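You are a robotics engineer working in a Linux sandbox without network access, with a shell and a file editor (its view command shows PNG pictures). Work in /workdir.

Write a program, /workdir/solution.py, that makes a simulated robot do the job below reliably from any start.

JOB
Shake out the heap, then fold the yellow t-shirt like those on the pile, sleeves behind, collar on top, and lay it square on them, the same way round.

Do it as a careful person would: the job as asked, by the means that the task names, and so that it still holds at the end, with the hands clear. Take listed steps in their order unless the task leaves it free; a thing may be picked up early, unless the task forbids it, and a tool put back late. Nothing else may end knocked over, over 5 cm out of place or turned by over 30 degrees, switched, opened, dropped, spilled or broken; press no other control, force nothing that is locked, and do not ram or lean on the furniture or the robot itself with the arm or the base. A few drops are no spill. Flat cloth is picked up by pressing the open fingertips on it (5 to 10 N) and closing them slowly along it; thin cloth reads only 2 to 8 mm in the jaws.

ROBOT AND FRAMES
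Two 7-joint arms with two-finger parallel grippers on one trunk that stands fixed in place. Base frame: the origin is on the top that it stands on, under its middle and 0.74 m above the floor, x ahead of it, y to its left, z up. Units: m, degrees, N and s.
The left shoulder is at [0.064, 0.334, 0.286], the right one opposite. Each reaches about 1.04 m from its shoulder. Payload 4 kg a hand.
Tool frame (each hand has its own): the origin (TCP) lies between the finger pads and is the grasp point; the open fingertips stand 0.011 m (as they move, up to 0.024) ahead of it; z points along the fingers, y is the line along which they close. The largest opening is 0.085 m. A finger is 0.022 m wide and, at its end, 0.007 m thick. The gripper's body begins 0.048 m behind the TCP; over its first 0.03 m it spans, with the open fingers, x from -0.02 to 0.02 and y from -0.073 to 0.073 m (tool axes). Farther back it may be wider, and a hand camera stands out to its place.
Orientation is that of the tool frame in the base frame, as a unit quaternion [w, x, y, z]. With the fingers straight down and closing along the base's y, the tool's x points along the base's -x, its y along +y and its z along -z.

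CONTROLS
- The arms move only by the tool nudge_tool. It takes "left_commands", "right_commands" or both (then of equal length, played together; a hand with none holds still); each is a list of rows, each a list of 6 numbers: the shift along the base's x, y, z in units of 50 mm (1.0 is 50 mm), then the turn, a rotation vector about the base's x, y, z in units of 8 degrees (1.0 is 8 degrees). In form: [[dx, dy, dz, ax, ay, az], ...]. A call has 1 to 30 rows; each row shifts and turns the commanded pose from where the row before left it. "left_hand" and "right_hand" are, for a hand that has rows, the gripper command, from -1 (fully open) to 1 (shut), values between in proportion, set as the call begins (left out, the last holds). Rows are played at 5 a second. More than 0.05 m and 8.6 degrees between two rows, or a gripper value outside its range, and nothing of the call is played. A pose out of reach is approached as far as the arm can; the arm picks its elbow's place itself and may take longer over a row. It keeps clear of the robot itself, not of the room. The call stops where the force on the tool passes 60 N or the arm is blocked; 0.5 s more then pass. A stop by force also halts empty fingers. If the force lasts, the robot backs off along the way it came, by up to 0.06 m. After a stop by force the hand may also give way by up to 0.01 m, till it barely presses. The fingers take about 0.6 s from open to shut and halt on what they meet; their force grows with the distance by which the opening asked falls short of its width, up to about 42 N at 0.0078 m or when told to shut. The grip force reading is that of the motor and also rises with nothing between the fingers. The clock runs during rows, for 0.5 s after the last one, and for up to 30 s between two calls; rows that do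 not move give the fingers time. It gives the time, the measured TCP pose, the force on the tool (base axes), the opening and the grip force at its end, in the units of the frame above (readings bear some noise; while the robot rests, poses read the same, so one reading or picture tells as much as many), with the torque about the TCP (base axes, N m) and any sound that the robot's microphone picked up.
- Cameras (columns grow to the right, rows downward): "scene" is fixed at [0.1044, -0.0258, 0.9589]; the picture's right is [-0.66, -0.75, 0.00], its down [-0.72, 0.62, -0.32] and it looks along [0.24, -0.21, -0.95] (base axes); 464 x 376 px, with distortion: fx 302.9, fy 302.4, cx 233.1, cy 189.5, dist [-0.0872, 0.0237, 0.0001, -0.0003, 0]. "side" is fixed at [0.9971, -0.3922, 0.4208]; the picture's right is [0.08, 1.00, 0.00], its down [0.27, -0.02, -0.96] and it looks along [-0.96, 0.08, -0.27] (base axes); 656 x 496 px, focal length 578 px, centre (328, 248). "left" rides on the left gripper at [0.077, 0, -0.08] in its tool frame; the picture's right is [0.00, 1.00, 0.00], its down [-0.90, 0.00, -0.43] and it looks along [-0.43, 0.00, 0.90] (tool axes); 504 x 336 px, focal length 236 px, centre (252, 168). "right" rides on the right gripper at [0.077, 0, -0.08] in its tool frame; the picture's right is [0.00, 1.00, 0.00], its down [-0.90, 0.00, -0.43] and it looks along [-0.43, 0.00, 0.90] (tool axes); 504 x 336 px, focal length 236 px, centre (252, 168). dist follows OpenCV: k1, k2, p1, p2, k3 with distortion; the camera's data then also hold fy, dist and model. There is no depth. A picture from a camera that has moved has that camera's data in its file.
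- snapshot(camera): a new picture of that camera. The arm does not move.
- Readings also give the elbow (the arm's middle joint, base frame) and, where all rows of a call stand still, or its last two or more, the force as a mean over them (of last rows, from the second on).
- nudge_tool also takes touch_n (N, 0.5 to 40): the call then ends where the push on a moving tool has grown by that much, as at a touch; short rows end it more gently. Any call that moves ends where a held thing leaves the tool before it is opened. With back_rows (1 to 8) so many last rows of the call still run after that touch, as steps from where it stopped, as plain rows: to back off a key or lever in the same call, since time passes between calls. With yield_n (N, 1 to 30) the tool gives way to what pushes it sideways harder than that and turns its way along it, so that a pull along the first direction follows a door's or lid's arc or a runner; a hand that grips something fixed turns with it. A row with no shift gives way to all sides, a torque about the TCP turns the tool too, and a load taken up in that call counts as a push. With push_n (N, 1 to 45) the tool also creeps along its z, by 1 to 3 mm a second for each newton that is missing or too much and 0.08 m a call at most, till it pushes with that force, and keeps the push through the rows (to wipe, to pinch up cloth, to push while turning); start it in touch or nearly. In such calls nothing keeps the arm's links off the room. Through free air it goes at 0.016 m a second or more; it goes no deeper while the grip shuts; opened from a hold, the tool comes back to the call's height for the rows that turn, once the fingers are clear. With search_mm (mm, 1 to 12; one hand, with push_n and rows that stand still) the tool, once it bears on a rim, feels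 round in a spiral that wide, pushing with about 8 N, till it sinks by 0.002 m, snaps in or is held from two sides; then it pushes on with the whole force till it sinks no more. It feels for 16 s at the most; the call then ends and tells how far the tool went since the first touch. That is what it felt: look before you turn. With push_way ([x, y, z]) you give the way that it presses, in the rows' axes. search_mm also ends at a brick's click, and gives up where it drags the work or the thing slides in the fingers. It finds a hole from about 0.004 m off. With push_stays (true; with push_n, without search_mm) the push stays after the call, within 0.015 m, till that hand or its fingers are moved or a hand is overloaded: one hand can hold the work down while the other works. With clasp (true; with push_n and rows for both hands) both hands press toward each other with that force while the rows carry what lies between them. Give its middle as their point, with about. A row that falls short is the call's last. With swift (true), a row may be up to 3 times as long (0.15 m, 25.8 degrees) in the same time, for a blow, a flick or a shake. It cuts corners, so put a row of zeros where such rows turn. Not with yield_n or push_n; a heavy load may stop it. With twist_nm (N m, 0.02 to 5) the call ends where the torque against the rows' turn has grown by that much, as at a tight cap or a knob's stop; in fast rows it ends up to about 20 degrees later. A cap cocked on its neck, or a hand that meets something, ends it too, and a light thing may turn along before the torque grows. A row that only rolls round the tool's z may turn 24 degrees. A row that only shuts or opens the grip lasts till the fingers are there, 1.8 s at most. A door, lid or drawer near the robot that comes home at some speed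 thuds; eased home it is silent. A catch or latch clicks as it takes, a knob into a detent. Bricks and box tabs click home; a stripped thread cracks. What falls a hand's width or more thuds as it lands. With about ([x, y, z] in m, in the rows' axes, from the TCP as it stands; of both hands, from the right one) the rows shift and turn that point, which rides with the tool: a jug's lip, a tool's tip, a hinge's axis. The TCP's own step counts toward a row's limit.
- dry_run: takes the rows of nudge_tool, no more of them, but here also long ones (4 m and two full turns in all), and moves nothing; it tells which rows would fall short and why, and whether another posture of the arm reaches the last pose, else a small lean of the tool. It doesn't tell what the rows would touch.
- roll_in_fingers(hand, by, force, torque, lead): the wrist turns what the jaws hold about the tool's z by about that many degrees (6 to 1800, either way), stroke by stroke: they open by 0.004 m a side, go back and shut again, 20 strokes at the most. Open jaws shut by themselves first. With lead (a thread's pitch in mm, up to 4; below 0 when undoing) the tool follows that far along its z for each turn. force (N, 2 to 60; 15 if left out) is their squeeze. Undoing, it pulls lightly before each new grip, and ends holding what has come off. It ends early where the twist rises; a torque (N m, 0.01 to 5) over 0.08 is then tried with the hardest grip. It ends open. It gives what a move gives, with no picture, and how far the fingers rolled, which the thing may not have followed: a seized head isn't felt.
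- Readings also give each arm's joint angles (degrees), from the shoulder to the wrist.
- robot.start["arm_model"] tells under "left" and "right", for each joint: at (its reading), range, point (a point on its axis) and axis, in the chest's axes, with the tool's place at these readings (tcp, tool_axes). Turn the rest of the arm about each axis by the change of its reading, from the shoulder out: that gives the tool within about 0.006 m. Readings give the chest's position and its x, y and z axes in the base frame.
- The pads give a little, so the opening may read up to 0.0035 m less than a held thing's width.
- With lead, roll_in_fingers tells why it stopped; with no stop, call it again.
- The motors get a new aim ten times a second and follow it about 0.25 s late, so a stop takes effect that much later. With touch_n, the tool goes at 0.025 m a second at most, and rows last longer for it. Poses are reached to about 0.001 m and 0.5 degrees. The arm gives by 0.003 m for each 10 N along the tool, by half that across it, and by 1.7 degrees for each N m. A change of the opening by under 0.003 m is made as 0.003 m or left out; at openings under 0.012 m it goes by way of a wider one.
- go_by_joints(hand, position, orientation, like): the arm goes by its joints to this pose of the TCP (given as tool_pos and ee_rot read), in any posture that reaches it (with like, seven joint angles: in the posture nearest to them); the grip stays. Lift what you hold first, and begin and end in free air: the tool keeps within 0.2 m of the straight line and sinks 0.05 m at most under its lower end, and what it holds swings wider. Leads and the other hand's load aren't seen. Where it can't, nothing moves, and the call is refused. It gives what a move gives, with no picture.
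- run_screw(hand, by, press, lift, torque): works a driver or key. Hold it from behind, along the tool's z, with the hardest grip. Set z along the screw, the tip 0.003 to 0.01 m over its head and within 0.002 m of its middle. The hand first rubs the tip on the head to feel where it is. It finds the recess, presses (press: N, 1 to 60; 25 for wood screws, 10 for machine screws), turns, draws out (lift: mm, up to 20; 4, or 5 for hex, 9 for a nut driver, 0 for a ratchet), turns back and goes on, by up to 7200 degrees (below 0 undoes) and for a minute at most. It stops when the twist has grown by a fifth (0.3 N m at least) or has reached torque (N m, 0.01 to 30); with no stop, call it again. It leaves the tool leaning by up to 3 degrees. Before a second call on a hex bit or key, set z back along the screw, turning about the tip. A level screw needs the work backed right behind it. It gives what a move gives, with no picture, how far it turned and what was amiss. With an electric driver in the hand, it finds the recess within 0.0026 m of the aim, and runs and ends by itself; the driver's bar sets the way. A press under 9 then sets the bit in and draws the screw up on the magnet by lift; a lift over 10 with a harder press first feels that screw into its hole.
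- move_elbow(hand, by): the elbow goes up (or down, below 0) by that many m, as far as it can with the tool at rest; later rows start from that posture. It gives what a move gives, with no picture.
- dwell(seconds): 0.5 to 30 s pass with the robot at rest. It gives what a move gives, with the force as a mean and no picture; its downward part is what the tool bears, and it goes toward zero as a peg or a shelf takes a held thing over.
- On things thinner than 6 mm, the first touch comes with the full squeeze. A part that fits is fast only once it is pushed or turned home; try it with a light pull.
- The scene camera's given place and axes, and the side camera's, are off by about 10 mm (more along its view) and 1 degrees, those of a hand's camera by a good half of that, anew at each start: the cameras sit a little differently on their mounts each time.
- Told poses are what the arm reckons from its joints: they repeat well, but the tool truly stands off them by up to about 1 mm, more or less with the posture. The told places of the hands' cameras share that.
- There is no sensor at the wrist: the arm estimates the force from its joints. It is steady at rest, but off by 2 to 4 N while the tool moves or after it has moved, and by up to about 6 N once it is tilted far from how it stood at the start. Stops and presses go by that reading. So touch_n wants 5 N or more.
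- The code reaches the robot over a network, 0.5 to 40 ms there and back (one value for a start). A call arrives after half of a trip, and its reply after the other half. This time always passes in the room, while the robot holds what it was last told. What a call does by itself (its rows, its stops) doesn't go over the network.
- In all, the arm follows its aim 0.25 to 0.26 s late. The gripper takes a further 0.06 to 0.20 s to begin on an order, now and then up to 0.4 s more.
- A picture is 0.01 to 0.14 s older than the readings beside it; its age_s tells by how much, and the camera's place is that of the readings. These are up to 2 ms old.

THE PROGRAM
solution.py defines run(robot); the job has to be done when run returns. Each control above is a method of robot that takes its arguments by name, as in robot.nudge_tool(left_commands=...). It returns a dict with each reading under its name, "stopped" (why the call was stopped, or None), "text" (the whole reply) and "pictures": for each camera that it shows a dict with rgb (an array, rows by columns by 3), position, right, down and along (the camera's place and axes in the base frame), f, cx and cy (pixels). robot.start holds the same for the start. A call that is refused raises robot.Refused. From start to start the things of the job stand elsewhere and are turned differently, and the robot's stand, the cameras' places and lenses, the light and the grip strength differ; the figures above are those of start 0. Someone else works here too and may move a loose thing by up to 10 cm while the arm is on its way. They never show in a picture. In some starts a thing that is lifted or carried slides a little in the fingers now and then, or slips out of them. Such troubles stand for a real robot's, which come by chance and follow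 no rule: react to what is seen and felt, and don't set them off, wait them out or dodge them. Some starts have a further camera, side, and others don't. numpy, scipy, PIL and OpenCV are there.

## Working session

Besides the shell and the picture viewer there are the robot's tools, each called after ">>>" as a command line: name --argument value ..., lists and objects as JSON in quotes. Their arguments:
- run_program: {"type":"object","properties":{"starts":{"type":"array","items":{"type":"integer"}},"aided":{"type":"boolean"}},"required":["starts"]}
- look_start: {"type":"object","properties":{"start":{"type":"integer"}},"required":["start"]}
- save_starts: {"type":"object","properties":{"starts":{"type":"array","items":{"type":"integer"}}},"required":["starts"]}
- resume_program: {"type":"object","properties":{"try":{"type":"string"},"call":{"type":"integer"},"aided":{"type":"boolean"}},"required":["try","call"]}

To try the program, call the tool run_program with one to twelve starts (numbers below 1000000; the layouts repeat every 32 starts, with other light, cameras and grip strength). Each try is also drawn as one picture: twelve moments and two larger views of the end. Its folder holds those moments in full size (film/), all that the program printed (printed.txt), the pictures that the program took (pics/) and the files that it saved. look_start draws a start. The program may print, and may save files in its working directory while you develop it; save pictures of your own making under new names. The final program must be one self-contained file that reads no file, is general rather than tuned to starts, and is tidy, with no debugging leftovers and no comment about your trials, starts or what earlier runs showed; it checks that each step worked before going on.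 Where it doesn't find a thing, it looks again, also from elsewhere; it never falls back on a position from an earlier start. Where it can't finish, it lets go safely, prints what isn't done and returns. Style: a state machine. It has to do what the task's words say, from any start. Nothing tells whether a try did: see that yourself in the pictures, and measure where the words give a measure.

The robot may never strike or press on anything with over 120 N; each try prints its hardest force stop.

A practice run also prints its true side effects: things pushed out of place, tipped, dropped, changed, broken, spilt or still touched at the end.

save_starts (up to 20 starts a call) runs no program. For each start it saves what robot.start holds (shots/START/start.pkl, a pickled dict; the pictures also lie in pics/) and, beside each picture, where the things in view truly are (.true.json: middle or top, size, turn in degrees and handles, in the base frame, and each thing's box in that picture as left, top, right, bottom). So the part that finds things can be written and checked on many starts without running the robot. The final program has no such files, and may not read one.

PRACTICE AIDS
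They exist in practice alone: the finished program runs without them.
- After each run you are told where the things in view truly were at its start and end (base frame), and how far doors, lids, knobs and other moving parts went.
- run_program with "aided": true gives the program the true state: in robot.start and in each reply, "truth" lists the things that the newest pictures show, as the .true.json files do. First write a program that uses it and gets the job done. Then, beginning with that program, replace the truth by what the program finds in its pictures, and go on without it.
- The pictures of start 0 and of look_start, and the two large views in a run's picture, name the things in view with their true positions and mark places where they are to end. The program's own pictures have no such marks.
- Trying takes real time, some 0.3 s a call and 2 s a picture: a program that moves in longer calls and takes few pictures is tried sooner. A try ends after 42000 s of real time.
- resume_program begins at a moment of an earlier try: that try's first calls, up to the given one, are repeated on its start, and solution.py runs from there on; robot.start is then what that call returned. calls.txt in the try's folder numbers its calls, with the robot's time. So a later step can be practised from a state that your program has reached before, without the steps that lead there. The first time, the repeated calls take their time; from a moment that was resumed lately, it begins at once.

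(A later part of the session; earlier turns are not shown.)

```bash
cd /workdir; wc -l dev/final.py; sed -n 1,420p dev/final.py
```

```text
1121 dev/final.py
"""Shake out a heaped t-shirt, fold it, and lay it on the pile of folded shirts.

The job is a state machine (class Job):

  SURVEY      find the shirt and the pile
  PICK_UP     take the heap anywhere, lift it and shake it out
  REGRASP     hand over hand, take the lowest point, until two corners are held
  LAY_OUT     shake the shirt between the hands, draw it onto the table, read its outline
  TAKE_TIPS   take both sleeve tips; laying it out by them bares the hem
  TAKE_HEM    take both hem corners
  TURN_OVER   if it would come to lie face up: lay it crosswise and change hands
  DRAPE       lay it flat and face down, hem toward the robot
  FOLD_LEFT, FOLD_RIGHT   fold each side with its sleeve onto the back
  FOLD_HALF   bring the hem up to the shoulders
  STACK       take the packet by its shoulders and turn it over onto the pile
  INSPECT     compare it with the pile
  RECOVER     after a setback, begin again from what is still held

Lengths are in m and angles in degrees. A pose is [x, y, z, yaw, lean x, lean y]: the place of
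the fingertips, the heading of the hand's camera side (the jaws close at right angles to it),
and how far the fingers point away from straight down, toward x and toward y.
"""
from collections import Counter
from contextlib import suppress
from enum import Enum, auto

import cv2
import numpy as np
from scipy import ndimage
from scipy.spatial.transform import Rotation

# The robot and its table.
HANDS = ("left", "right")
SIGN = {"left": 1, "right": -1}
OTHER = {"left": "right", "right": "left"}
SHOULDER = {"left": np.array([0.06, 0.33, 0.286]), "right": np.array([0.06, -0.33, 0.286])}
TIP_AHEAD = 0.024       # shut fingertips ahead of the TCP
WRIST_BEHIND = 0.334    # wrist behind the fingertips
OPEN = 0.085
EMPTY = 0.0008          # shut jaws that read less than this hold nothing
FREE_ROWS = 212         # rows of a hand's picture that its own fingers leave free
TABLE_FRONT = 0.55
TABLE_RIGHT = -0.38
HANG_X = 0.44           # the shirt is hung up here, on the middle line, over the table
TIME_LIMIT = 430.0

# The shirt, lying flat: u across it, v from the hem toward the collar.
HEM, ARMPIT, CUFF = (0.175, 0.0), (0.173, 0.285), (0.214, 0.283)
TIP, SHOULDER_SEAM, NECK = (0.253, 0.385), (0.15, 0.443), (0.056, 0.478)
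SHOULDER_U = 0.074      # the folded shirt is carried by its shoulders, this far from its middle
CLOTH_STIFFNESS = 230   # N/m, between two hands
PILE_TOP = 0.041


class Setback(Exception):
    """A step did not work, but the job can be taken up again."""


class GiveUp(Exception):
    """The job cannot be finished."""


# ---------------------------------------------------------------- geometry

def unit(heading):
    return np.array([np.cos(np.radians(heading)), np.sin(np.radians(heading))])


def heading_of(vector):
    return np.degrees(np.arctan2(vector[1], vector[0]))


def nearest_angle(angle, near, period=360):
    return near + (angle - near + period / 2) % period - period / 2


def pose(x, y, z, yaw=0.0, lean_x=0.0, lean_y=0.0):
    return np.array([x, y, z, yaw, lean_x, lean_y], float)


def raised(place, by):
    return place + pose(0, 0, by)


def at_height(place, z):
    return raised(place, z - place[2])


def orientation(place):
    lean = Rotation.from_rotvec([place[5], -place[4], 0], degrees=True)
    return lean * Rotation.from_euler("xz", [180, place[3]], degrees=True)


def finger_axis(place):
    return orientation(place).apply([0, 0, 1])


def wrist_of(place):
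    return place[:3] - WRIST_BEHIND * finger_axis(place)


def level(hand, x, y, z, lean=88):
    """A pose with the fingers about level, pointing at the other hand's side, camera on top."""
    return pose(x, y, z, -90 * SIGN[hand], 0, -lean * SIGN[hand])


def beyond_reach(hand, place):
    """By how much the wrist would be too near to its shoulder or too far from it."""
    distance = np.linalg.norm(wrist_of(place) - SHOULDER[hand])
    return max(0.255 - distance, distance - 0.7, 0)


def leaned_into_reach(hand, place, heading):
    """The pose, leaned along a heading as little as brings it within reach, or as near as may be."""
    leaned = [place + pose(0, 0, 0, 0, *(lean * unit(heading))) for lean in sorted(range(-27, 28, 3), key=abs)]
    return min(leaned, key=lambda place: beyond_reach(hand, place))


def pinch_pose(hand, point, closing):
    """A reachable pose at a point of the table whose jaws close about along a heading."""
    toward = heading_of(point - SHOULDER[hand][:2])
    for off in (0, 20, -20, 40, -40, 60, -60, 90):
        yaw = nearest_angle(closing + off + 90, toward, 180)
        place = leaned_into_reach(hand, pose(*point, 0, yaw), yaw)
        if not beyond_reach(hand, place):
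            return place
    raise Setback("the cloth lies out of reach")


class Frame:
    """Axes on the table: v along a heading, u to the left of it."""

    def __init__(self, origin, heading):
        self.origin, self.heading = np.array(origin, float), heading
        self.axes = np.array([unit(heading + 90), unit(heading)])

    def xy(self, uv):
        return self.origin + np.asarray(uv) @ self.axes

    def uv(self, xy):
        return (np.asarray(xy)[..., :2] - self.origin) @ self.axes.T

    def shifted(self, u, v, turn=0.0):
        return Frame(self.xy((u, v)), self.heading + turn)

    def pose(self, u, v, z, yaw=0.0, lean_u=0.0, lean_v=0.0):
        return pose(*self.xy((u, v)), z, self.heading + yaw, *(np.array([lean_u, lean_v]) @ self.axes))


# ---------------------------------------------------------------- seeing

def colour_ratios(picture):
    """Logarithms of red over green and of blue over green, and the green itself."""
    rgb = cv2.GaussianBlur(picture["rgb"].astype(np.float32), (0, 0), 0.6) + 6
    return np.log(rgb[..., 0] / rgb[..., 1]), np.log(rgb[..., 2] / rgb[..., 1]), rgb[..., 1]


def yellow(picture):
    red, blue, green = colour_ratios(picture)
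    plain = -blue - 1.5 * np.abs(red - 0.15) > 0.5
    glaring = (green > 225) & (-blue > 0.15) & (-blue > 3.5 * red) & (red > -0.05)
    return plain | glaring


def project(picture, points):
    """Columns and rows at which points show in a picture."""
    rays = points - picture["position"]
    scale = picture["f"] / np.maximum(rays @ picture["along"], 1e-3)
    return picture["cx"] + scale * (rays @ picture["right"]), picture["cy"] + scale * (rays @ picture["down"])


def largest_part(mask):
    labels, count = ndimage.label(mask)
    if count == 0:
        return mask
    return labels == 1 + np.argmax(np.bincount(labels.ravel())[1:])


class TopView:
    """A picture laid onto a level plane, as a grid over the table."""

    CELL = 0.002
    CORNER = np.array([-0.1, -0.55])
    SHAPE = (400, 650)

    def __init__(self, picture, height):
        cells = np.moveaxis(np.indices(self.SHAPE), 0, -1) * self.CELL + self.CORNER
        columns, rows = project(picture, np.dstack([cells, np.full(self.SHAPE, height)]))
        self.maps = columns.astype(np.float32), rows.astype(np.float32)

    def sample(self, image):
        return cv2.remap(image.astype(np.float32), *self.maps, cv2.INTER_LINEAR)

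    def blob(self, mask):
        """The largest patch of a picture's mask, on the grid and without holes."""
        patch = largest_part(ndimage.binary_opening(self.sample(mask) > 0.5, iterations=2))
        return ndimage.binary_fill_holes(patch)

    def points(self, cells):
        return np.argwhere(cells) * self.CELL + self.CORNER


class Shirt:
    """The yellow cloth as one picture shows it from above."""

    def __init__(self, picture, height=0.008):
        view = TopView(picture, height)
        self.cells = view.blob(yellow(picture))
        self.points = view.points(self.cells)
        self.area = len(self.points) * TopView.CELL ** 2
        red, blue, _ = colour_ratios(picture)
        self.bluish = view.points((view.sample(blue - red) > 0.2) & self.cells)

    def shows_print(self, pile=None):
        """Whether the print on the chest shows; blue that a pile may show through a gap is left out."""
        points = self.bluish[pile.gap(self.bluish) > 0.03] if pile else self.bluish
        return len(points) * TopView.CELL ** 2 > 1.5e-4

    def corner(self, near, outward, radius=0.06):
        """The point near a place that lies farthest along a heading, or None."""
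        points = self.points[np.linalg.norm(self.points - near, axis=1) < radius]
        if len(points) < 30:
            return None
        reach = points @ unit(outward)
        tip = points[reach > reach.max() - 0.004].mean(axis=0)
        return tip + (reach.max() - tip @ unit(outward)) * unit(outward)

    def fit(self, outline, frame):
        """Lay an outline on the cloth's edge, starting from a frame: the misfit and its frame."""
        gap = ndimage.distance_transform_edt(self.cells == ndimage.binary_erosion(self.cells))
        gap = np.minimum(gap * TopView.CELL, 0.04)
        dots = np.concatenate([np.linspace(a, b, int(np.linalg.norm(b - a) / 0.015) + 1, endpoint=False)
                               for a, b in zip(outline, outline[1:])])
        dots = dots[dots[:, 1] > 0.11]
        shifts = np.mgrid[-0.06:0.061:0.005, -0.11:0.031:0.005].reshape(2, -1).T
        best = np.inf, frame
        for turn in range(-18, 19, 2):
            turned = frame.shifted(0, 0, turn)
            places = turned.xy(shifts[:, None] + dots)
            cells = np.clip(np.rint((places - TopView.CORNER) / TopView.CELL), 0, np.array(TopView.SHAPE) - 1)
            misfit = gap[tuple(cells.astype(int).T)].T
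            misfit = np.where(places[..., 0] > TABLE_FRONT + 0.03, np.minimum(misfit, 0.015), misfit).mean(axis=1)
            if misfit.min() < best[0]:
                best = misfit.min(), turned.shifted(*shifts[misfit.argmin()])
        return best

    def span(self, frame, v):
        """The least and the greatest u of the cloth at a v of a frame."""
        uv = frame.uv(self.points)
        across = uv[np.abs(uv[:, 1] - v) < 0.003, 0]
        if len(across) == 0:
            raise Setback("the shirt is shorter than it should be")
        return np.array([across.min(), across.max()])

    def body_frame(self, heading):
        """The frame of a shirt that lies hem first, from the middle of its hem along its sides."""
        frame = Frame(self.points.mean(axis=0), heading)
        for _ in range(2):
            frame = frame.shifted(0, np.percentile(frame.uv(self.points)[:, 1], 0.5))
            stations = np.arange(0.04, 0.22, 0.01)
            slope, offset = np.polyfit(stations, [self.span(frame, v).mean() for v in stations], 1)
            frame = frame.shifted(offset, 0, np.degrees(np.arctan(slope)))
        return frame


def rectangle(points, heading):
    """The frame at the middle of the rectangle round some points, and its width and length."""
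    angle = cv2.minAreaRect((points * 1000).astype(np.float32))[2]
    frame = Frame(points.mean(axis=0), nearest_angle(angle, heading, 90))
    low, high = np.percentile(frame.uv(points), [0.2, 99.8], axis=0)
    return frame.shifted(*(low + high) / 2), high - low


def shoulder_line(points, frame, beyond):
    """The frame midway between the shoulders, the far corners of the cloth beyond a v of a frame."""
    uv = frame.uv(points)
    uv = uv[np.abs(uv[:, 0]) < 0.15]
    if np.sum(uv[:, 1] > beyond) < 1000:
        raise Setback("the shoulders are not where they should be")
    chest = uv[np.abs(uv[:, 1] - np.percentile(uv[:, 1], 99.5) + 0.06) < 0.015, 0]
    middle = np.percentile(chest, [0.5, 99.5]).mean()
    sides = [uv[np.abs(uv[:, 0] - middle - sign * SHOULDER_U) < 0.01, 1] for sign in (1, -1)]
    if min(map(len, sides)) == 0:
        raise Setback("the shoulders are not where they should be")
    return frame.shifted(middle, min(side.max() for side in sides))


class Pile:
    """The top shirt of the pile; its frame's v points away from the collar."""

    def __init__(self, frame, size):
        self.frame, self.size = frame, size

    def gap(self, points):
        """How far points of the table lie outside the pile; below zero on it."""
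        out = np.abs(self.frame.uv(points)) - self.size / 2
        return np.linalg.norm(np.maximum(out, 0), axis=-1) + np.minimum(out.max(axis=-1), 0)

    @classmethod
    def find(cls, picture):
        view = TopView(picture, PILE_TOP - 0.014)
        red, blue, _ = colour_ratios(picture)
        on_table = project(picture, np.array([[HANG_X, TABLE_RIGHT + 0.1, 0.0]]))[0][0]
        dyed = (red < -0.25) & (blue - red > 0.3)
        dyed[:, max(int(on_table), 0):] = False
        cells = view.blob(dyed)
        if cells.sum() * TopView.CELL ** 2 < 0.03:
            return None
        top_colour = np.median(view.sample(blue)[cells])
        points = view.points(view.blob(dyed & (np.abs(blue - top_colour) < 0.4)))
        if len(points) * TopView.CELL ** 2 < 0.03:
            return None
        frame, size = rectangle(points, 0)
        return cls(frame, size) if 0.17 < size.min() and size.max() < 0.3 else None


def hanging_mask(picture):
    """The yellow cloth that hangs into a hand's picture from above."""
    labels, _ = ndimage.label(ndimage.binary_opening(yellow(picture)[:FREE_ROWS]))
    return ndimage.binary_fill_holes(np.isin(labels, labels[1][labels[1] > 0]))


def rays_of(picture, columns, rows):
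    """The rays through some pixels, each of length 1 along the camera's view."""
    return picture["along"] + (np.multiply.outer(columns - picture["cx"], picture["right"])
                               + np.multiply.outer(rows - picture["cy"], picture["down"])) / picture["f"]


def lowest_pixel(picture):
    """Column and row of the lowest end of the hanging cloth, or None."""
    rows, columns = np.nonzero(hanging_mask(picture))
    if len(rows) < 150:
        return None
    return np.array([columns[rows >= rows.max() - 8].mean(), rows.max()])


def shading(picture, mask):
    """Light and shade on the cloth, against a plain ground."""
    shade = cv2.GaussianBlur(np.log(picture["rgb"][:FREE_ROWS, :, :2].mean(axis=2, dtype=np.float32) + 8), (0, 0), 0.7)
    return np.where(mask, shade - np.median(shade[mask]), np.float32(0.5))


def likeness(a, b):
    """How well two pictures agree round each pixel."""
    def mean(image):
        return cv2.blur(image, (9, 9))

    spread = (mean(a * a) - mean(a) ** 2) * (mean(b * b) - mean(b) ** 2)
    return (mean(a * b) - mean(a) * mean(b)) / np.sqrt(np.abs(spread) + 1e-8) - 2 * np.minimum(np.abs(a - b), 0.3)


def hanging_surface(pictures):
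    """Points on the lower end of hanging cloth: each pixel of the first picture, at the depth
    at which the other pictures agree best with it."""
    masks = [hanging_mask(picture) for picture in pictures]
    shades = [shading(picture, mask) for picture, mask in zip(pictures, masks)]
    rows, columns = np.nonzero(masks[0])
    window = np.s_[max(rows.max() - 60, 0):rows.max() + 6, max(columns.min() - 5, 0):columns.max() + 6]
    rows, columns = (index[window] for index in np.indices(masks[0].shape))
    cloth, eye, rays = masks[0][window], pictures[0]["position"], rays_of(pictures[0], columns, rows)
    depths, scores = 1 / np.linspace(1 / 0.1, 1 / 0.4, 100), []
    for depth in depths:
        score = 0
        for picture, shade in zip(pictures[1:], shades[1:]):
            maps = [coordinate.astype(np.float32) for coordinate in project(picture, eye + depth * rays)]
            score += likeness(shades[0][window], cv2.remap(shade, *maps, cv2.INTER_LINEAR, None, cv2.BORDER_REPLICATE))
        scores.append(cv2.GaussianBlur(score * cloth, (0, 0), 6))
    return (eye + depths[np.argmax(scores, axis=0), None] * rays)[cloth]


def lowest_tail(cloth):
    """The middle of the lowest few centimetres of hanging cloth, at the height of its end."""
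    bottom = np.partition(cloth[:, 2], 10)[10]
    end = cloth[cloth[:, 2] <= bottom + 0.005]
    end = end[np.argmin(np.linalg.norm(end - np.median(end, axis=0), axis=1))]
    tail = cloth[(cloth[:, 2] < bottom + 0.03) & (np.linalg.norm(cloth[:, :2] - end[:2], axis=1) < 0.035)]
    return np.r_[np.median(tail[:, :2], axis=0), bottom]


def mirrored(point):
    return -point[0], point[1]


def hung_from(left, right, between):
    """The part of the shirt's outline between two held corners, in the frame of the hands."""
    left, right, between = np.array(left), np.array(right), np.array(between)
    across = (left - right) / np.linalg.norm(left - right)
    points = np.vstack([left, between, right]) - (left + right) / 2
    return np.c_[points @ across, np.abs(points @ [-across[1], across[0]])]


_SLEEVE_AND_COLLAR = [ARMPIT, CUFF, TIP, SHOULDER_SEAM, NECK, mirrored(NECK), mirrored(SHOULDER_SEAM)]
BY_HEM_CORNER_AND_TIP = hung_from(HEM, mirrored(TIP), _SLEEVE_AND_COLLAR)
BY_TIPS = hung_from(TIP, mirrored(TIP), [CUFF, ARMPIT, HEM, mirrored(HEM), mirrored(ARMPIT), mirrored(CUFF)])


# ---------------------------------------------------------------- moving

class Arms:
    """Both arms, moved by poses of the fingertips."""

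    def __init__(self, robot):
        self.robot, self.readings = robot, robot.start

    @property
    def time(self):
        return self.readings["time"]

    def pose(self, hand):
        w, x, y, z = self.readings[hand + "_ee_rot"]
        turn = Rotation.from_quat([x, y, z, w])
        axis = turn.apply([0, 0, 1])
        lean = np.degrees(np.arccos(np.clip(-axis[2], -1, 1))) * unit(heading_of(axis))
        place = pose(*(self.readings[hand + "_tool_pos"] + TIP_AHEAD * axis), 0, *lean)
        yaw = heading_of((Rotation.from_rotvec([lean[1], -lean[0], 0], degrees=True).inv() * turn).apply([1, 0, 0]))
        # Of the yaws a full turn apart, the one that the wrist's last joint stands at.
        toward = heading_of(place[:2] - SHOULDER[hand][:2])
        place[3] = nearest_angle(yaw, toward - SIGN[hand] * self.readings[hand + "_joint angles"][6])
        return place
```

```bash
cd /workdir; sed -n 420,800p dev/final.py
```

```text
    def holds(self, hand):
        return EMPTY < self.readings[hand + "_opening"] < 0.02

    def expect_hold(self, *hands):
        for hand in hands:
            if not self.holds(hand):
                raise Setback(f"the {hand} hand holds no cloth")

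    def tension(self):
        """How hard the cloth draws the hands toward each other."""
        return (self.readings["right_ft_force"][1] - self.readings["left_ft_force"][1]) / 2

    def look(self, camera):
        return self.robot.snapshot(camera=camera)["pictures"][camera]

    def _call(self, control, **arguments):
        try:
            self.readings = control(**arguments)
        except self.robot.Refused as refusal:
            raise Setback(f"a move was refused ({refusal})") from None
        if self.readings["stopped"] and "touch_n" not in arguments:
            raise Setback(f"a move was stopped ({self.readings['stopped']})")

    def _play(self, rows, widths, **options):
        for hand, width in widths.items():
            options[hand + "_hand"] = float(np.clip(1 - 2 * width / OPEN, -1, 1))
        for first in range(0, max(map(len, rows.values())), 30):
            commands = {hand + "_commands": np.asarray(part[first:first + 30], float).tolist()
                        for hand, part in rows.items()}
            self._call(self.robot.nudge_tool, **commands, **options)

    def move(self, paths, widths=None, step=0.09, turn=20):
        """Lead each hand through its poses, in step, by at most so much a row, and see that it arrives."""
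        widths = widths or {}
        tracks = self._follow({**{hand: [self.pose(hand)] for hand in widths}, **paths}, widths, step, turn)
        misses = self._misses(tracks)
        if misses[-1] > 0.012:
            # Long rows fall short where the joints must turn fast: go the rest of the way in short ones.
            reached = min(np.argmin(misses), len(misses) - 2)
            self._follow({hand: track[reached + 1:] for hand, track in tracks.items()}, {}, 0.025, 6)
            if self._misses(tracks)[-1] > 0.03:
                raise Setback("a hand did not get where it was sent")

    def _misses(self, tracks):
        """How far the hands stand from each stage of their tracks; 10 degrees count as 0.02 m."""
        weights = np.repeat([1, 0.002], 3)
        return np.max([np.linalg.norm((track - self.pose(hand)) * weights, axis=1)
                       for hand, track in tracks.items()], axis=0)

    def _follow(self, paths, widths, step, turn, **options):
        tracks = {hand: [self.pose(hand)] for hand in paths}
        for leg in range(max(map(len, paths.values()))):
            ways = {hand: path[min(leg, len(path) - 1)] - tracks[hand][-1] for hand, path in paths.items()}
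            count = max(max(np.linalg.norm(way[:3]) / step, np.linalg.norm(way[3:]) / turn) for way in ways.values())
            for hand, way in ways.items():
                tracks[hand] += list(tracks[hand][-1] + np.linspace(0, way, max(int(np.ceil(count)), 1) + 1)[1:])
        if step > 0.045 or turn > 8:
            options["swift"] = True
        self._play({hand: list(map(self._row, track, track[1:])) for hand, track in tracks.items()}, widths, **options)
        return tracks

    def touch(self, hand, place):
        """Go toward a pose until the hand meets something."""
        self._follow({hand: [place]}, {}, 0.01, 8, touch_n=6)

    @staticmethod
    def _row(start, end):
        shift = end[:3] - start[:3] - TIP_AHEAD * (finger_axis(end) - finger_axis(start))
        turn = (orientation(end) * orientation(start).inv()).as_rotvec(degrees=True)
        return np.r_[shift / 0.05, turn / 8]

    def grip(self, hands, width, **options):
        self._play({hand: np.zeros((1, 6)) for hand in hands}, dict.fromkeys(hands, width), **options)

    def wait(self, seconds):
        self._call(self.robot.dwell, seconds=seconds)

    def shake(self, hands, height, times=2):
        down, up = [0, 0, -height / 0.05, 0, 0, 0], [0, 0, height / 0.05, 0, 0, 0]
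        self._play({hand: [down, up] * times for hand in hands}, {}, swift=True)
        self.expect_hold(*hands)

    def raise_elbows(self, hands, limit=35):
        """Bring up an elbow that has swung far round the line from shoulder to wrist."""
        for hand in hands:
            line = wrist_of(self.pose(hand)) - SHOULDER[hand]
            out = np.cross(line, self.readings[hand + "_elbow"] - SHOULDER[hand])
            upright = np.cross(line, [0, 0, 1])
            if out @ upright < np.cos(np.radians(limit)) * np.linalg.norm(out) * np.linalg.norm(upright):
                self._call(self.robot.move_elbow, hand=hand, by=0.3)

    def unwind(self, hands):
        """Undo the twist that an upright upper arm gathers between its first and third joints."""
        self.raise_elbows(hands)
        for hand in hands:
            angles = list(self.readings[hand + "_joint angles"])
            if abs(angles[2]) > 30 and abs(angles[1]) < 25:
                angles[:3] = nearest_angle(angles[0] - angles[2], 0), 0, 0
                with suppress(self.robot.Refused):
                    self.readings = self.robot.go_by_joints(hand=hand, position=self.readings[hand + "_tool_pos"],
                                                            orientation=self.readings[hand + "_ee_rot"], like=angles)

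    def hover(self, places, width, via=None, height=0.07):
        """Bring the opened hands above their places."""
        via = via or {}
        self.move({hand: via.get(hand, []) + [raised(place, height)] for hand, place in places.items()},
                  dict.fromkeys(places, width))
        self.raise_elbows(places)

    def pinch(self, places, slack=None):
        """Press the fingertips on flat cloth and close them along it, shifting by the slack."""
        self.move({hand: [raised(place, 0.003 + 0.011 * np.sin(np.radians(np.linalg.norm(place[4:]))))]
                   for hand, place in places.items()}, step=0.035, turn=8)
        rows = {hand: np.zeros((3, 6)) for hand in places}
        for hand, shift in (slack or {}).items():
            rows[hand][2, :2] = shift / 0.05
        self._play(rows, {}, push_n=7)
        self.grip(places, 0, push_n=7)

    def let_go(self, paths, width=0.024):
        """Open a little and follow paths that stroke the pinched cloth flat."""
        self.grip(paths, width)
        self.move(paths, step=0.06)


# ---------------------------------------------------------------- the job

class State(Enum):
    SURVEY = auto()
    PICK_UP = auto()
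    REGRASP = auto()
    LAY_OUT = auto()
    TAKE_TIPS = auto()
    TAKE_HEM = auto()
    TURN_OVER = auto()
    DRAPE = auto()
    FOLD_LEFT = auto()
    FOLD_RIGHT = auto()
    FOLD_HALF = auto()
    STACK = auto()
    INSPECT = auto()
    RECOVER = auto()
    DONE = auto()


class Job:
    """Each state is the method of its name, which returns the next state."""

    TABLE_VIEW = pose(0.38, -0.13, 0.445, 0, 5)
    PACKET_VIEW = pose(0.4, -0.13, 0.33, 0, 7)
    PILE_VIEW = pose(0.32, 0.27, 0.336, 0, 11)
    # Frames to fold in, at the middle of the hem; its right corner is as near to the arm's base as may be.
    WORKPLACES = [Frame((0.105, -0.271), heading).shifted(HEM[0], 0) for heading in (0, -2, -4)]

    def __init__(self, robot):
        self.arms = Arms(robot)
        self.state = State.SURVEY
        self.pile = None        # the pile, as last seen
        self.shirt = None       # the shirt, as last seen
        self.heaped = True      # the shirt still lies as it was found
        self.holder = None      # the hand by which the shirt hangs
        self.grabs = 0          # lowest points taken since it was picked up
        self.drop = None        # how far it is expected to hang down from that hand
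        self.visits = Counter()  # how often each state was entered since it was picked up
        self.span = None        # distance of the hands at which it is just taut
        self.targets = {}       # corners to take next: hand -> (point, outward heading)
        self.face_up = False    # draped by its hem as it is, it would lie face up

    def run(self):
        try:
            while self.state is not State.DONE:
                if self.arms.time > TIME_LIMIT:
                    raise GiveUp("the time is up")
                self.step()
            print("The shirt lies folded on the pile.")
        except GiveUp as reason:
            self.put_down()
            print(f"Not done: the shirt is not neatly folded on the pile; {reason} ({self.state.name}).")

    def step(self):
        self.visits[self.state] += 1
        try:
            self.state = getattr(self, self.state.name.lower())()
        except Setback as setback:
            print(f"{self.state.name}: {setback}.")
            if self.state is State.RECOVER:
                self.arms.wait(2)
            self.state = State.RECOVER

    # ---- looking

    def clear_of_table(self, hand):
        x, y, z, *turn = self.arms.pose(hand)
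        return pose(max(x, 0.17), y, max(z, 0.18), *turn)

    def pile_view(self):
        if self.pile is None:
            return self.PILE_VIEW
        x, y = self.pile.frame.origin
        return pose(max(x - 0.02, 0.3), y, *self.PILE_VIEW[2:])

    def step_back(self, view=TABLE_VIEW):
        """Open hands: the right one looks down on the table, the left one on the pile."""
        self.arms.move({"left": [self.clear_of_table("left"), self.pile_view()],
                        "right": [self.clear_of_table("right"), view]}, dict.fromkeys(HANDS, OPEN))
        self.arms.unwind(HANDS)

    def see_shirt(self, height=0.008):
        """Look for the shirt with the right hand, from other places too if need be."""
        start = self.arms.pose("right")
        for shift in (None, (0.1, 0, 0.05), (0, -0.15, 0.05), (0.05, 0.12, 0.1)):
            if shift:
                self.arms.move({"right": [start + pose(*shift)]})
            self.shirt = Shirt(self.arms.look("right"), height)
            if self.shirt.area > 0.01:
                return self.shirt
        raise GiveUp("it is nowhere to be seen on the table")

    def see_pile(self):
        """Look for the pile with the left hand, from other places too if need be."""
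        start = self.arms.pose("left")
        for shift in (None, (0, 0, 0.12), (0.05, 0.15, 0.1), (0.1, -0.08, 0.1)):
            if shift:
                self.arms.move({"left": [start + pose(*shift)]})
            pile = Pile.find(self.arms.look("left"))
            if pile:
                self.pile = pile
                return pile
        raise GiveUp("the pile is nowhere to be seen")

    def workplace(self):
        """The frame in which to fold: the straightest one whose left sleeve is clear of the pile."""
        sleeve = np.linspace(CUFF, TIP, 10) + (0.01, 0)
        clear = [frame for frame in self.WORKPLACES if self.pile.gap(frame.xy(sleeve)).min() > 0.01]
        return (clear + self.WORKPLACES[-1:])[0]

    # ---- shaking out

    def survey(self):
        self.step_back()
        self.see_shirt(0.05 if self.heaped else 0.015)
        if self.pile is None:
            self.see_pile()
        return State.PICK_UP

    def pick_up(self):
        arms = self.arms
        arms.move({"right": [level("right", 0.52, -0.33, 0.3)]})
        if self.heaped:
            self.heaped = False
            self.grasp_heap()
        else:
            self.pinch_anywhere()
        arms.expect_hold("left")
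        self.holder, self.grabs, self.drop = "left", 0, 0.3
        self.visits.clear()
        arms.move({"left": [at_height(arms.pose("left"), 0.3), level("left", HANG_X, 0, 0.58)]})
        arms.shake(["left"], 0.13, times=3)
        return State.REGRASP

    def grasp_heap(self):
        """Close the left hand on the top folds of the heap, wherever it lies by then."""
        arms, middle = self.arms, self.shirt.points.mean(axis=0)
        for _ in range(3):
            arms.move({"left": [pose(*middle, 0.26, -90)]})
            heap = Shirt(arms.look("left"), 0.06)
            if heap.area < 0.005:
                raise Setback("the heap is no longer where it was seen")
            seen, middle = middle, heap.points.mean(axis=0)
            if np.linalg.norm(middle - seen) < 0.03:
                break
        arms.move({"left": [pose(*middle, 0.15, -90), pose(*middle, 0.05, -90)]}, step=0.05)
        arms.grip(["left"], 0)

    def pinch_anywhere(self):
        """Pinch the shirt with the left hand near an end of it, however high it lies there."""
        points = self.shirt.points
        handy = points[(points[:, 0] > 0.18) & (points[:, 0] < TABLE_FRONT - 0.02) & (points[:, 1] > -0.3)
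                       & (np.linalg.norm(points - SHOULDER["left"][:2], axis=1) > 0.2)]
        if len(handy) == 0:
            handy = points
        middle = handy.mean(axis=0)
        end = handy[np.argmax(np.linalg.norm(handy - middle, axis=1))]
        outward = heading_of(end - middle)
        place = pinch_pose("left", end - 0.025 * unit(outward), outward)
        self.arms.hover({"left": place}, 0.05, height=0.08)
        self.arms.touch("left", raised(place, -0.005))
        self.arms.grip(["left"], 0, push_n=7)

    def regrasp(self):
        arms, holder, seeker = self.arms, self.holder, OTHER[self.holder]
        if self.visits[State.REGRASP] > 10:
            self.put_down()
            return State.SURVEY
        tail = self.find_tail()
        length = arms.pose(holder)[2] - tail[2]
        grab = level(seeker, *tail, lean=100)
        grab[:3] += 0.026 * finger_axis(grab)
        before = grab + pose(0, 0.1 * SIGN[seeker], -0.03)
        arms.move({seeker: [before, raised(grab, -0.03), raised(grab, 0.026)]}, step=0.05)
        arms.grip([seeker], 0)
        if not arms.holds(seeker):
            arms.move({seeker: [before]}, {seeker: OPEN})
            arms.shake([holder], 0.1)
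            return State.REGRASP
        self.holder, self.grabs, self.drop = seeker, self.grabs + 1, 0.5
        # The hands part and come to one height, so that the cloth hangs free between them.
        apart = min(length, 0.5) / 4
        middle = (arms.pose(holder)[2] + tail[2]) / 2
        paths = {holder: [level(holder, HANG_X, apart * SIGN[holder], middle + apart)],
                 seeker: [level(seeker, HANG_X, apart * SIGN[seeker], middle - apart)]}
        if self.grabs >= 2 and length > 0.485 or self.grabs >= 3 and length > 0.44:
            self.visits[State.TAKE_TIPS] = 0
            self.span = min(length - 0.01, 0.49)
            self.spread(paths, {hand: -90 * SIGN[hand] for hand in HANDS})
            return State.LAY_OUT
        for hand in HANDS:
            paths[hand].append(level(hand, HANG_X, 1.2 * apart * SIGN[hand], 0.6))
        arms.move(paths)
        arms.expect_hold(seeker)
        arms.move({holder: [arms.pose(holder), arms.pose(holder) + pose(0, 0.07 * SIGN[holder], -0.03)],
                   seeker: [arms.pose(seeker), raised(arms.pose(seeker), 0.08)]}, {holder: OPEN})
        return State.REGRASP

    def find_tail(self):
        """Hang the shirt up and find its lowest point from three views of the free hand."""
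        arms, holder, seeker = self.arms, self.holder, OTHER[self.holder]
        top, eye = self.drop + 0.29, 0.28

        def view(x=0.0, z=0.0):
            return level(seeker, HANG_X + x, 0.17 * SIGN[seeker], eye + z, lean=98)

        for _ in range(5):
            arms.move({holder: [level(holder, HANG_X, 0, top)], seeker: [view()]}, {seeker: OPEN})
            arms.expect_hold(holder)
            picture = arms.look(seeker)
            end = lowest_pixel(picture)
            if end is None:
                eye, top = min(eye + 0.07, 0.4), max(top - 0.05, 0.52)
            elif end[1] < 45:
                eye += 0.05
            elif end[1] > 175:
                eye, top = max(eye - 0.04, 0.2), min(top + 0.04, 0.85)
            else:
                pictures = [self.look_when_still(seeker, end)]
                for x, z in ((0.07, 0.015), (-0.07, -0.015)):
                    arms.move({seeker: [view(x, z)]}, step=0.075)
                    pictures.append(arms.look(seeker))
                if all(lowest_pixel(picture) is not None for picture in pictures):
                    return lowest_tail(hanging_surface(pictures))
        raise Setback("the lowest point of the hanging shirt was not found")

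    def look_when_still(self, hand, end):
        """A picture of the hanging shirt once its end has stopped swinging."""
        for _ in range(5):
            self.arms.wait(0.6)
            picture = self.arms.look(hand)
            before, end = end, lowest_pixel(picture)
            if end is None or np.linalg.norm(end - before) < 2.5:
                break
        return picture

    # ---- spreading

    def over_front(self, x, z, lean, yaws):
        """Poses of both hands that hold the shirt spread across the table."""
        right = min(-0.15 - self.span / 2, -0.345) if self.span < 0.47 else -0.345
        return {hand: pose(x, right + self.span * (hand == "left"), z, yaws[hand], lean, -20 * SIGN[hand])
                for hand in HANDS}

    def spread(self, paths, yaws):
        """Go on from some paths to hold the shirt just taut, above the table's front."""
        ends = self.over_front(0.54, 0.47, 20, yaws)
        self.arms.move({hand: paths[hand] + [ends[hand]] for hand in HANDS})
        self.arms.expect_hold(*HANDS)
        self.ease_span(6)

    def ease_span(self, limit):
        """Hold the shirt less wide from now on if it pulls harder than a limit."""
        tension = self.arms.tension()
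```

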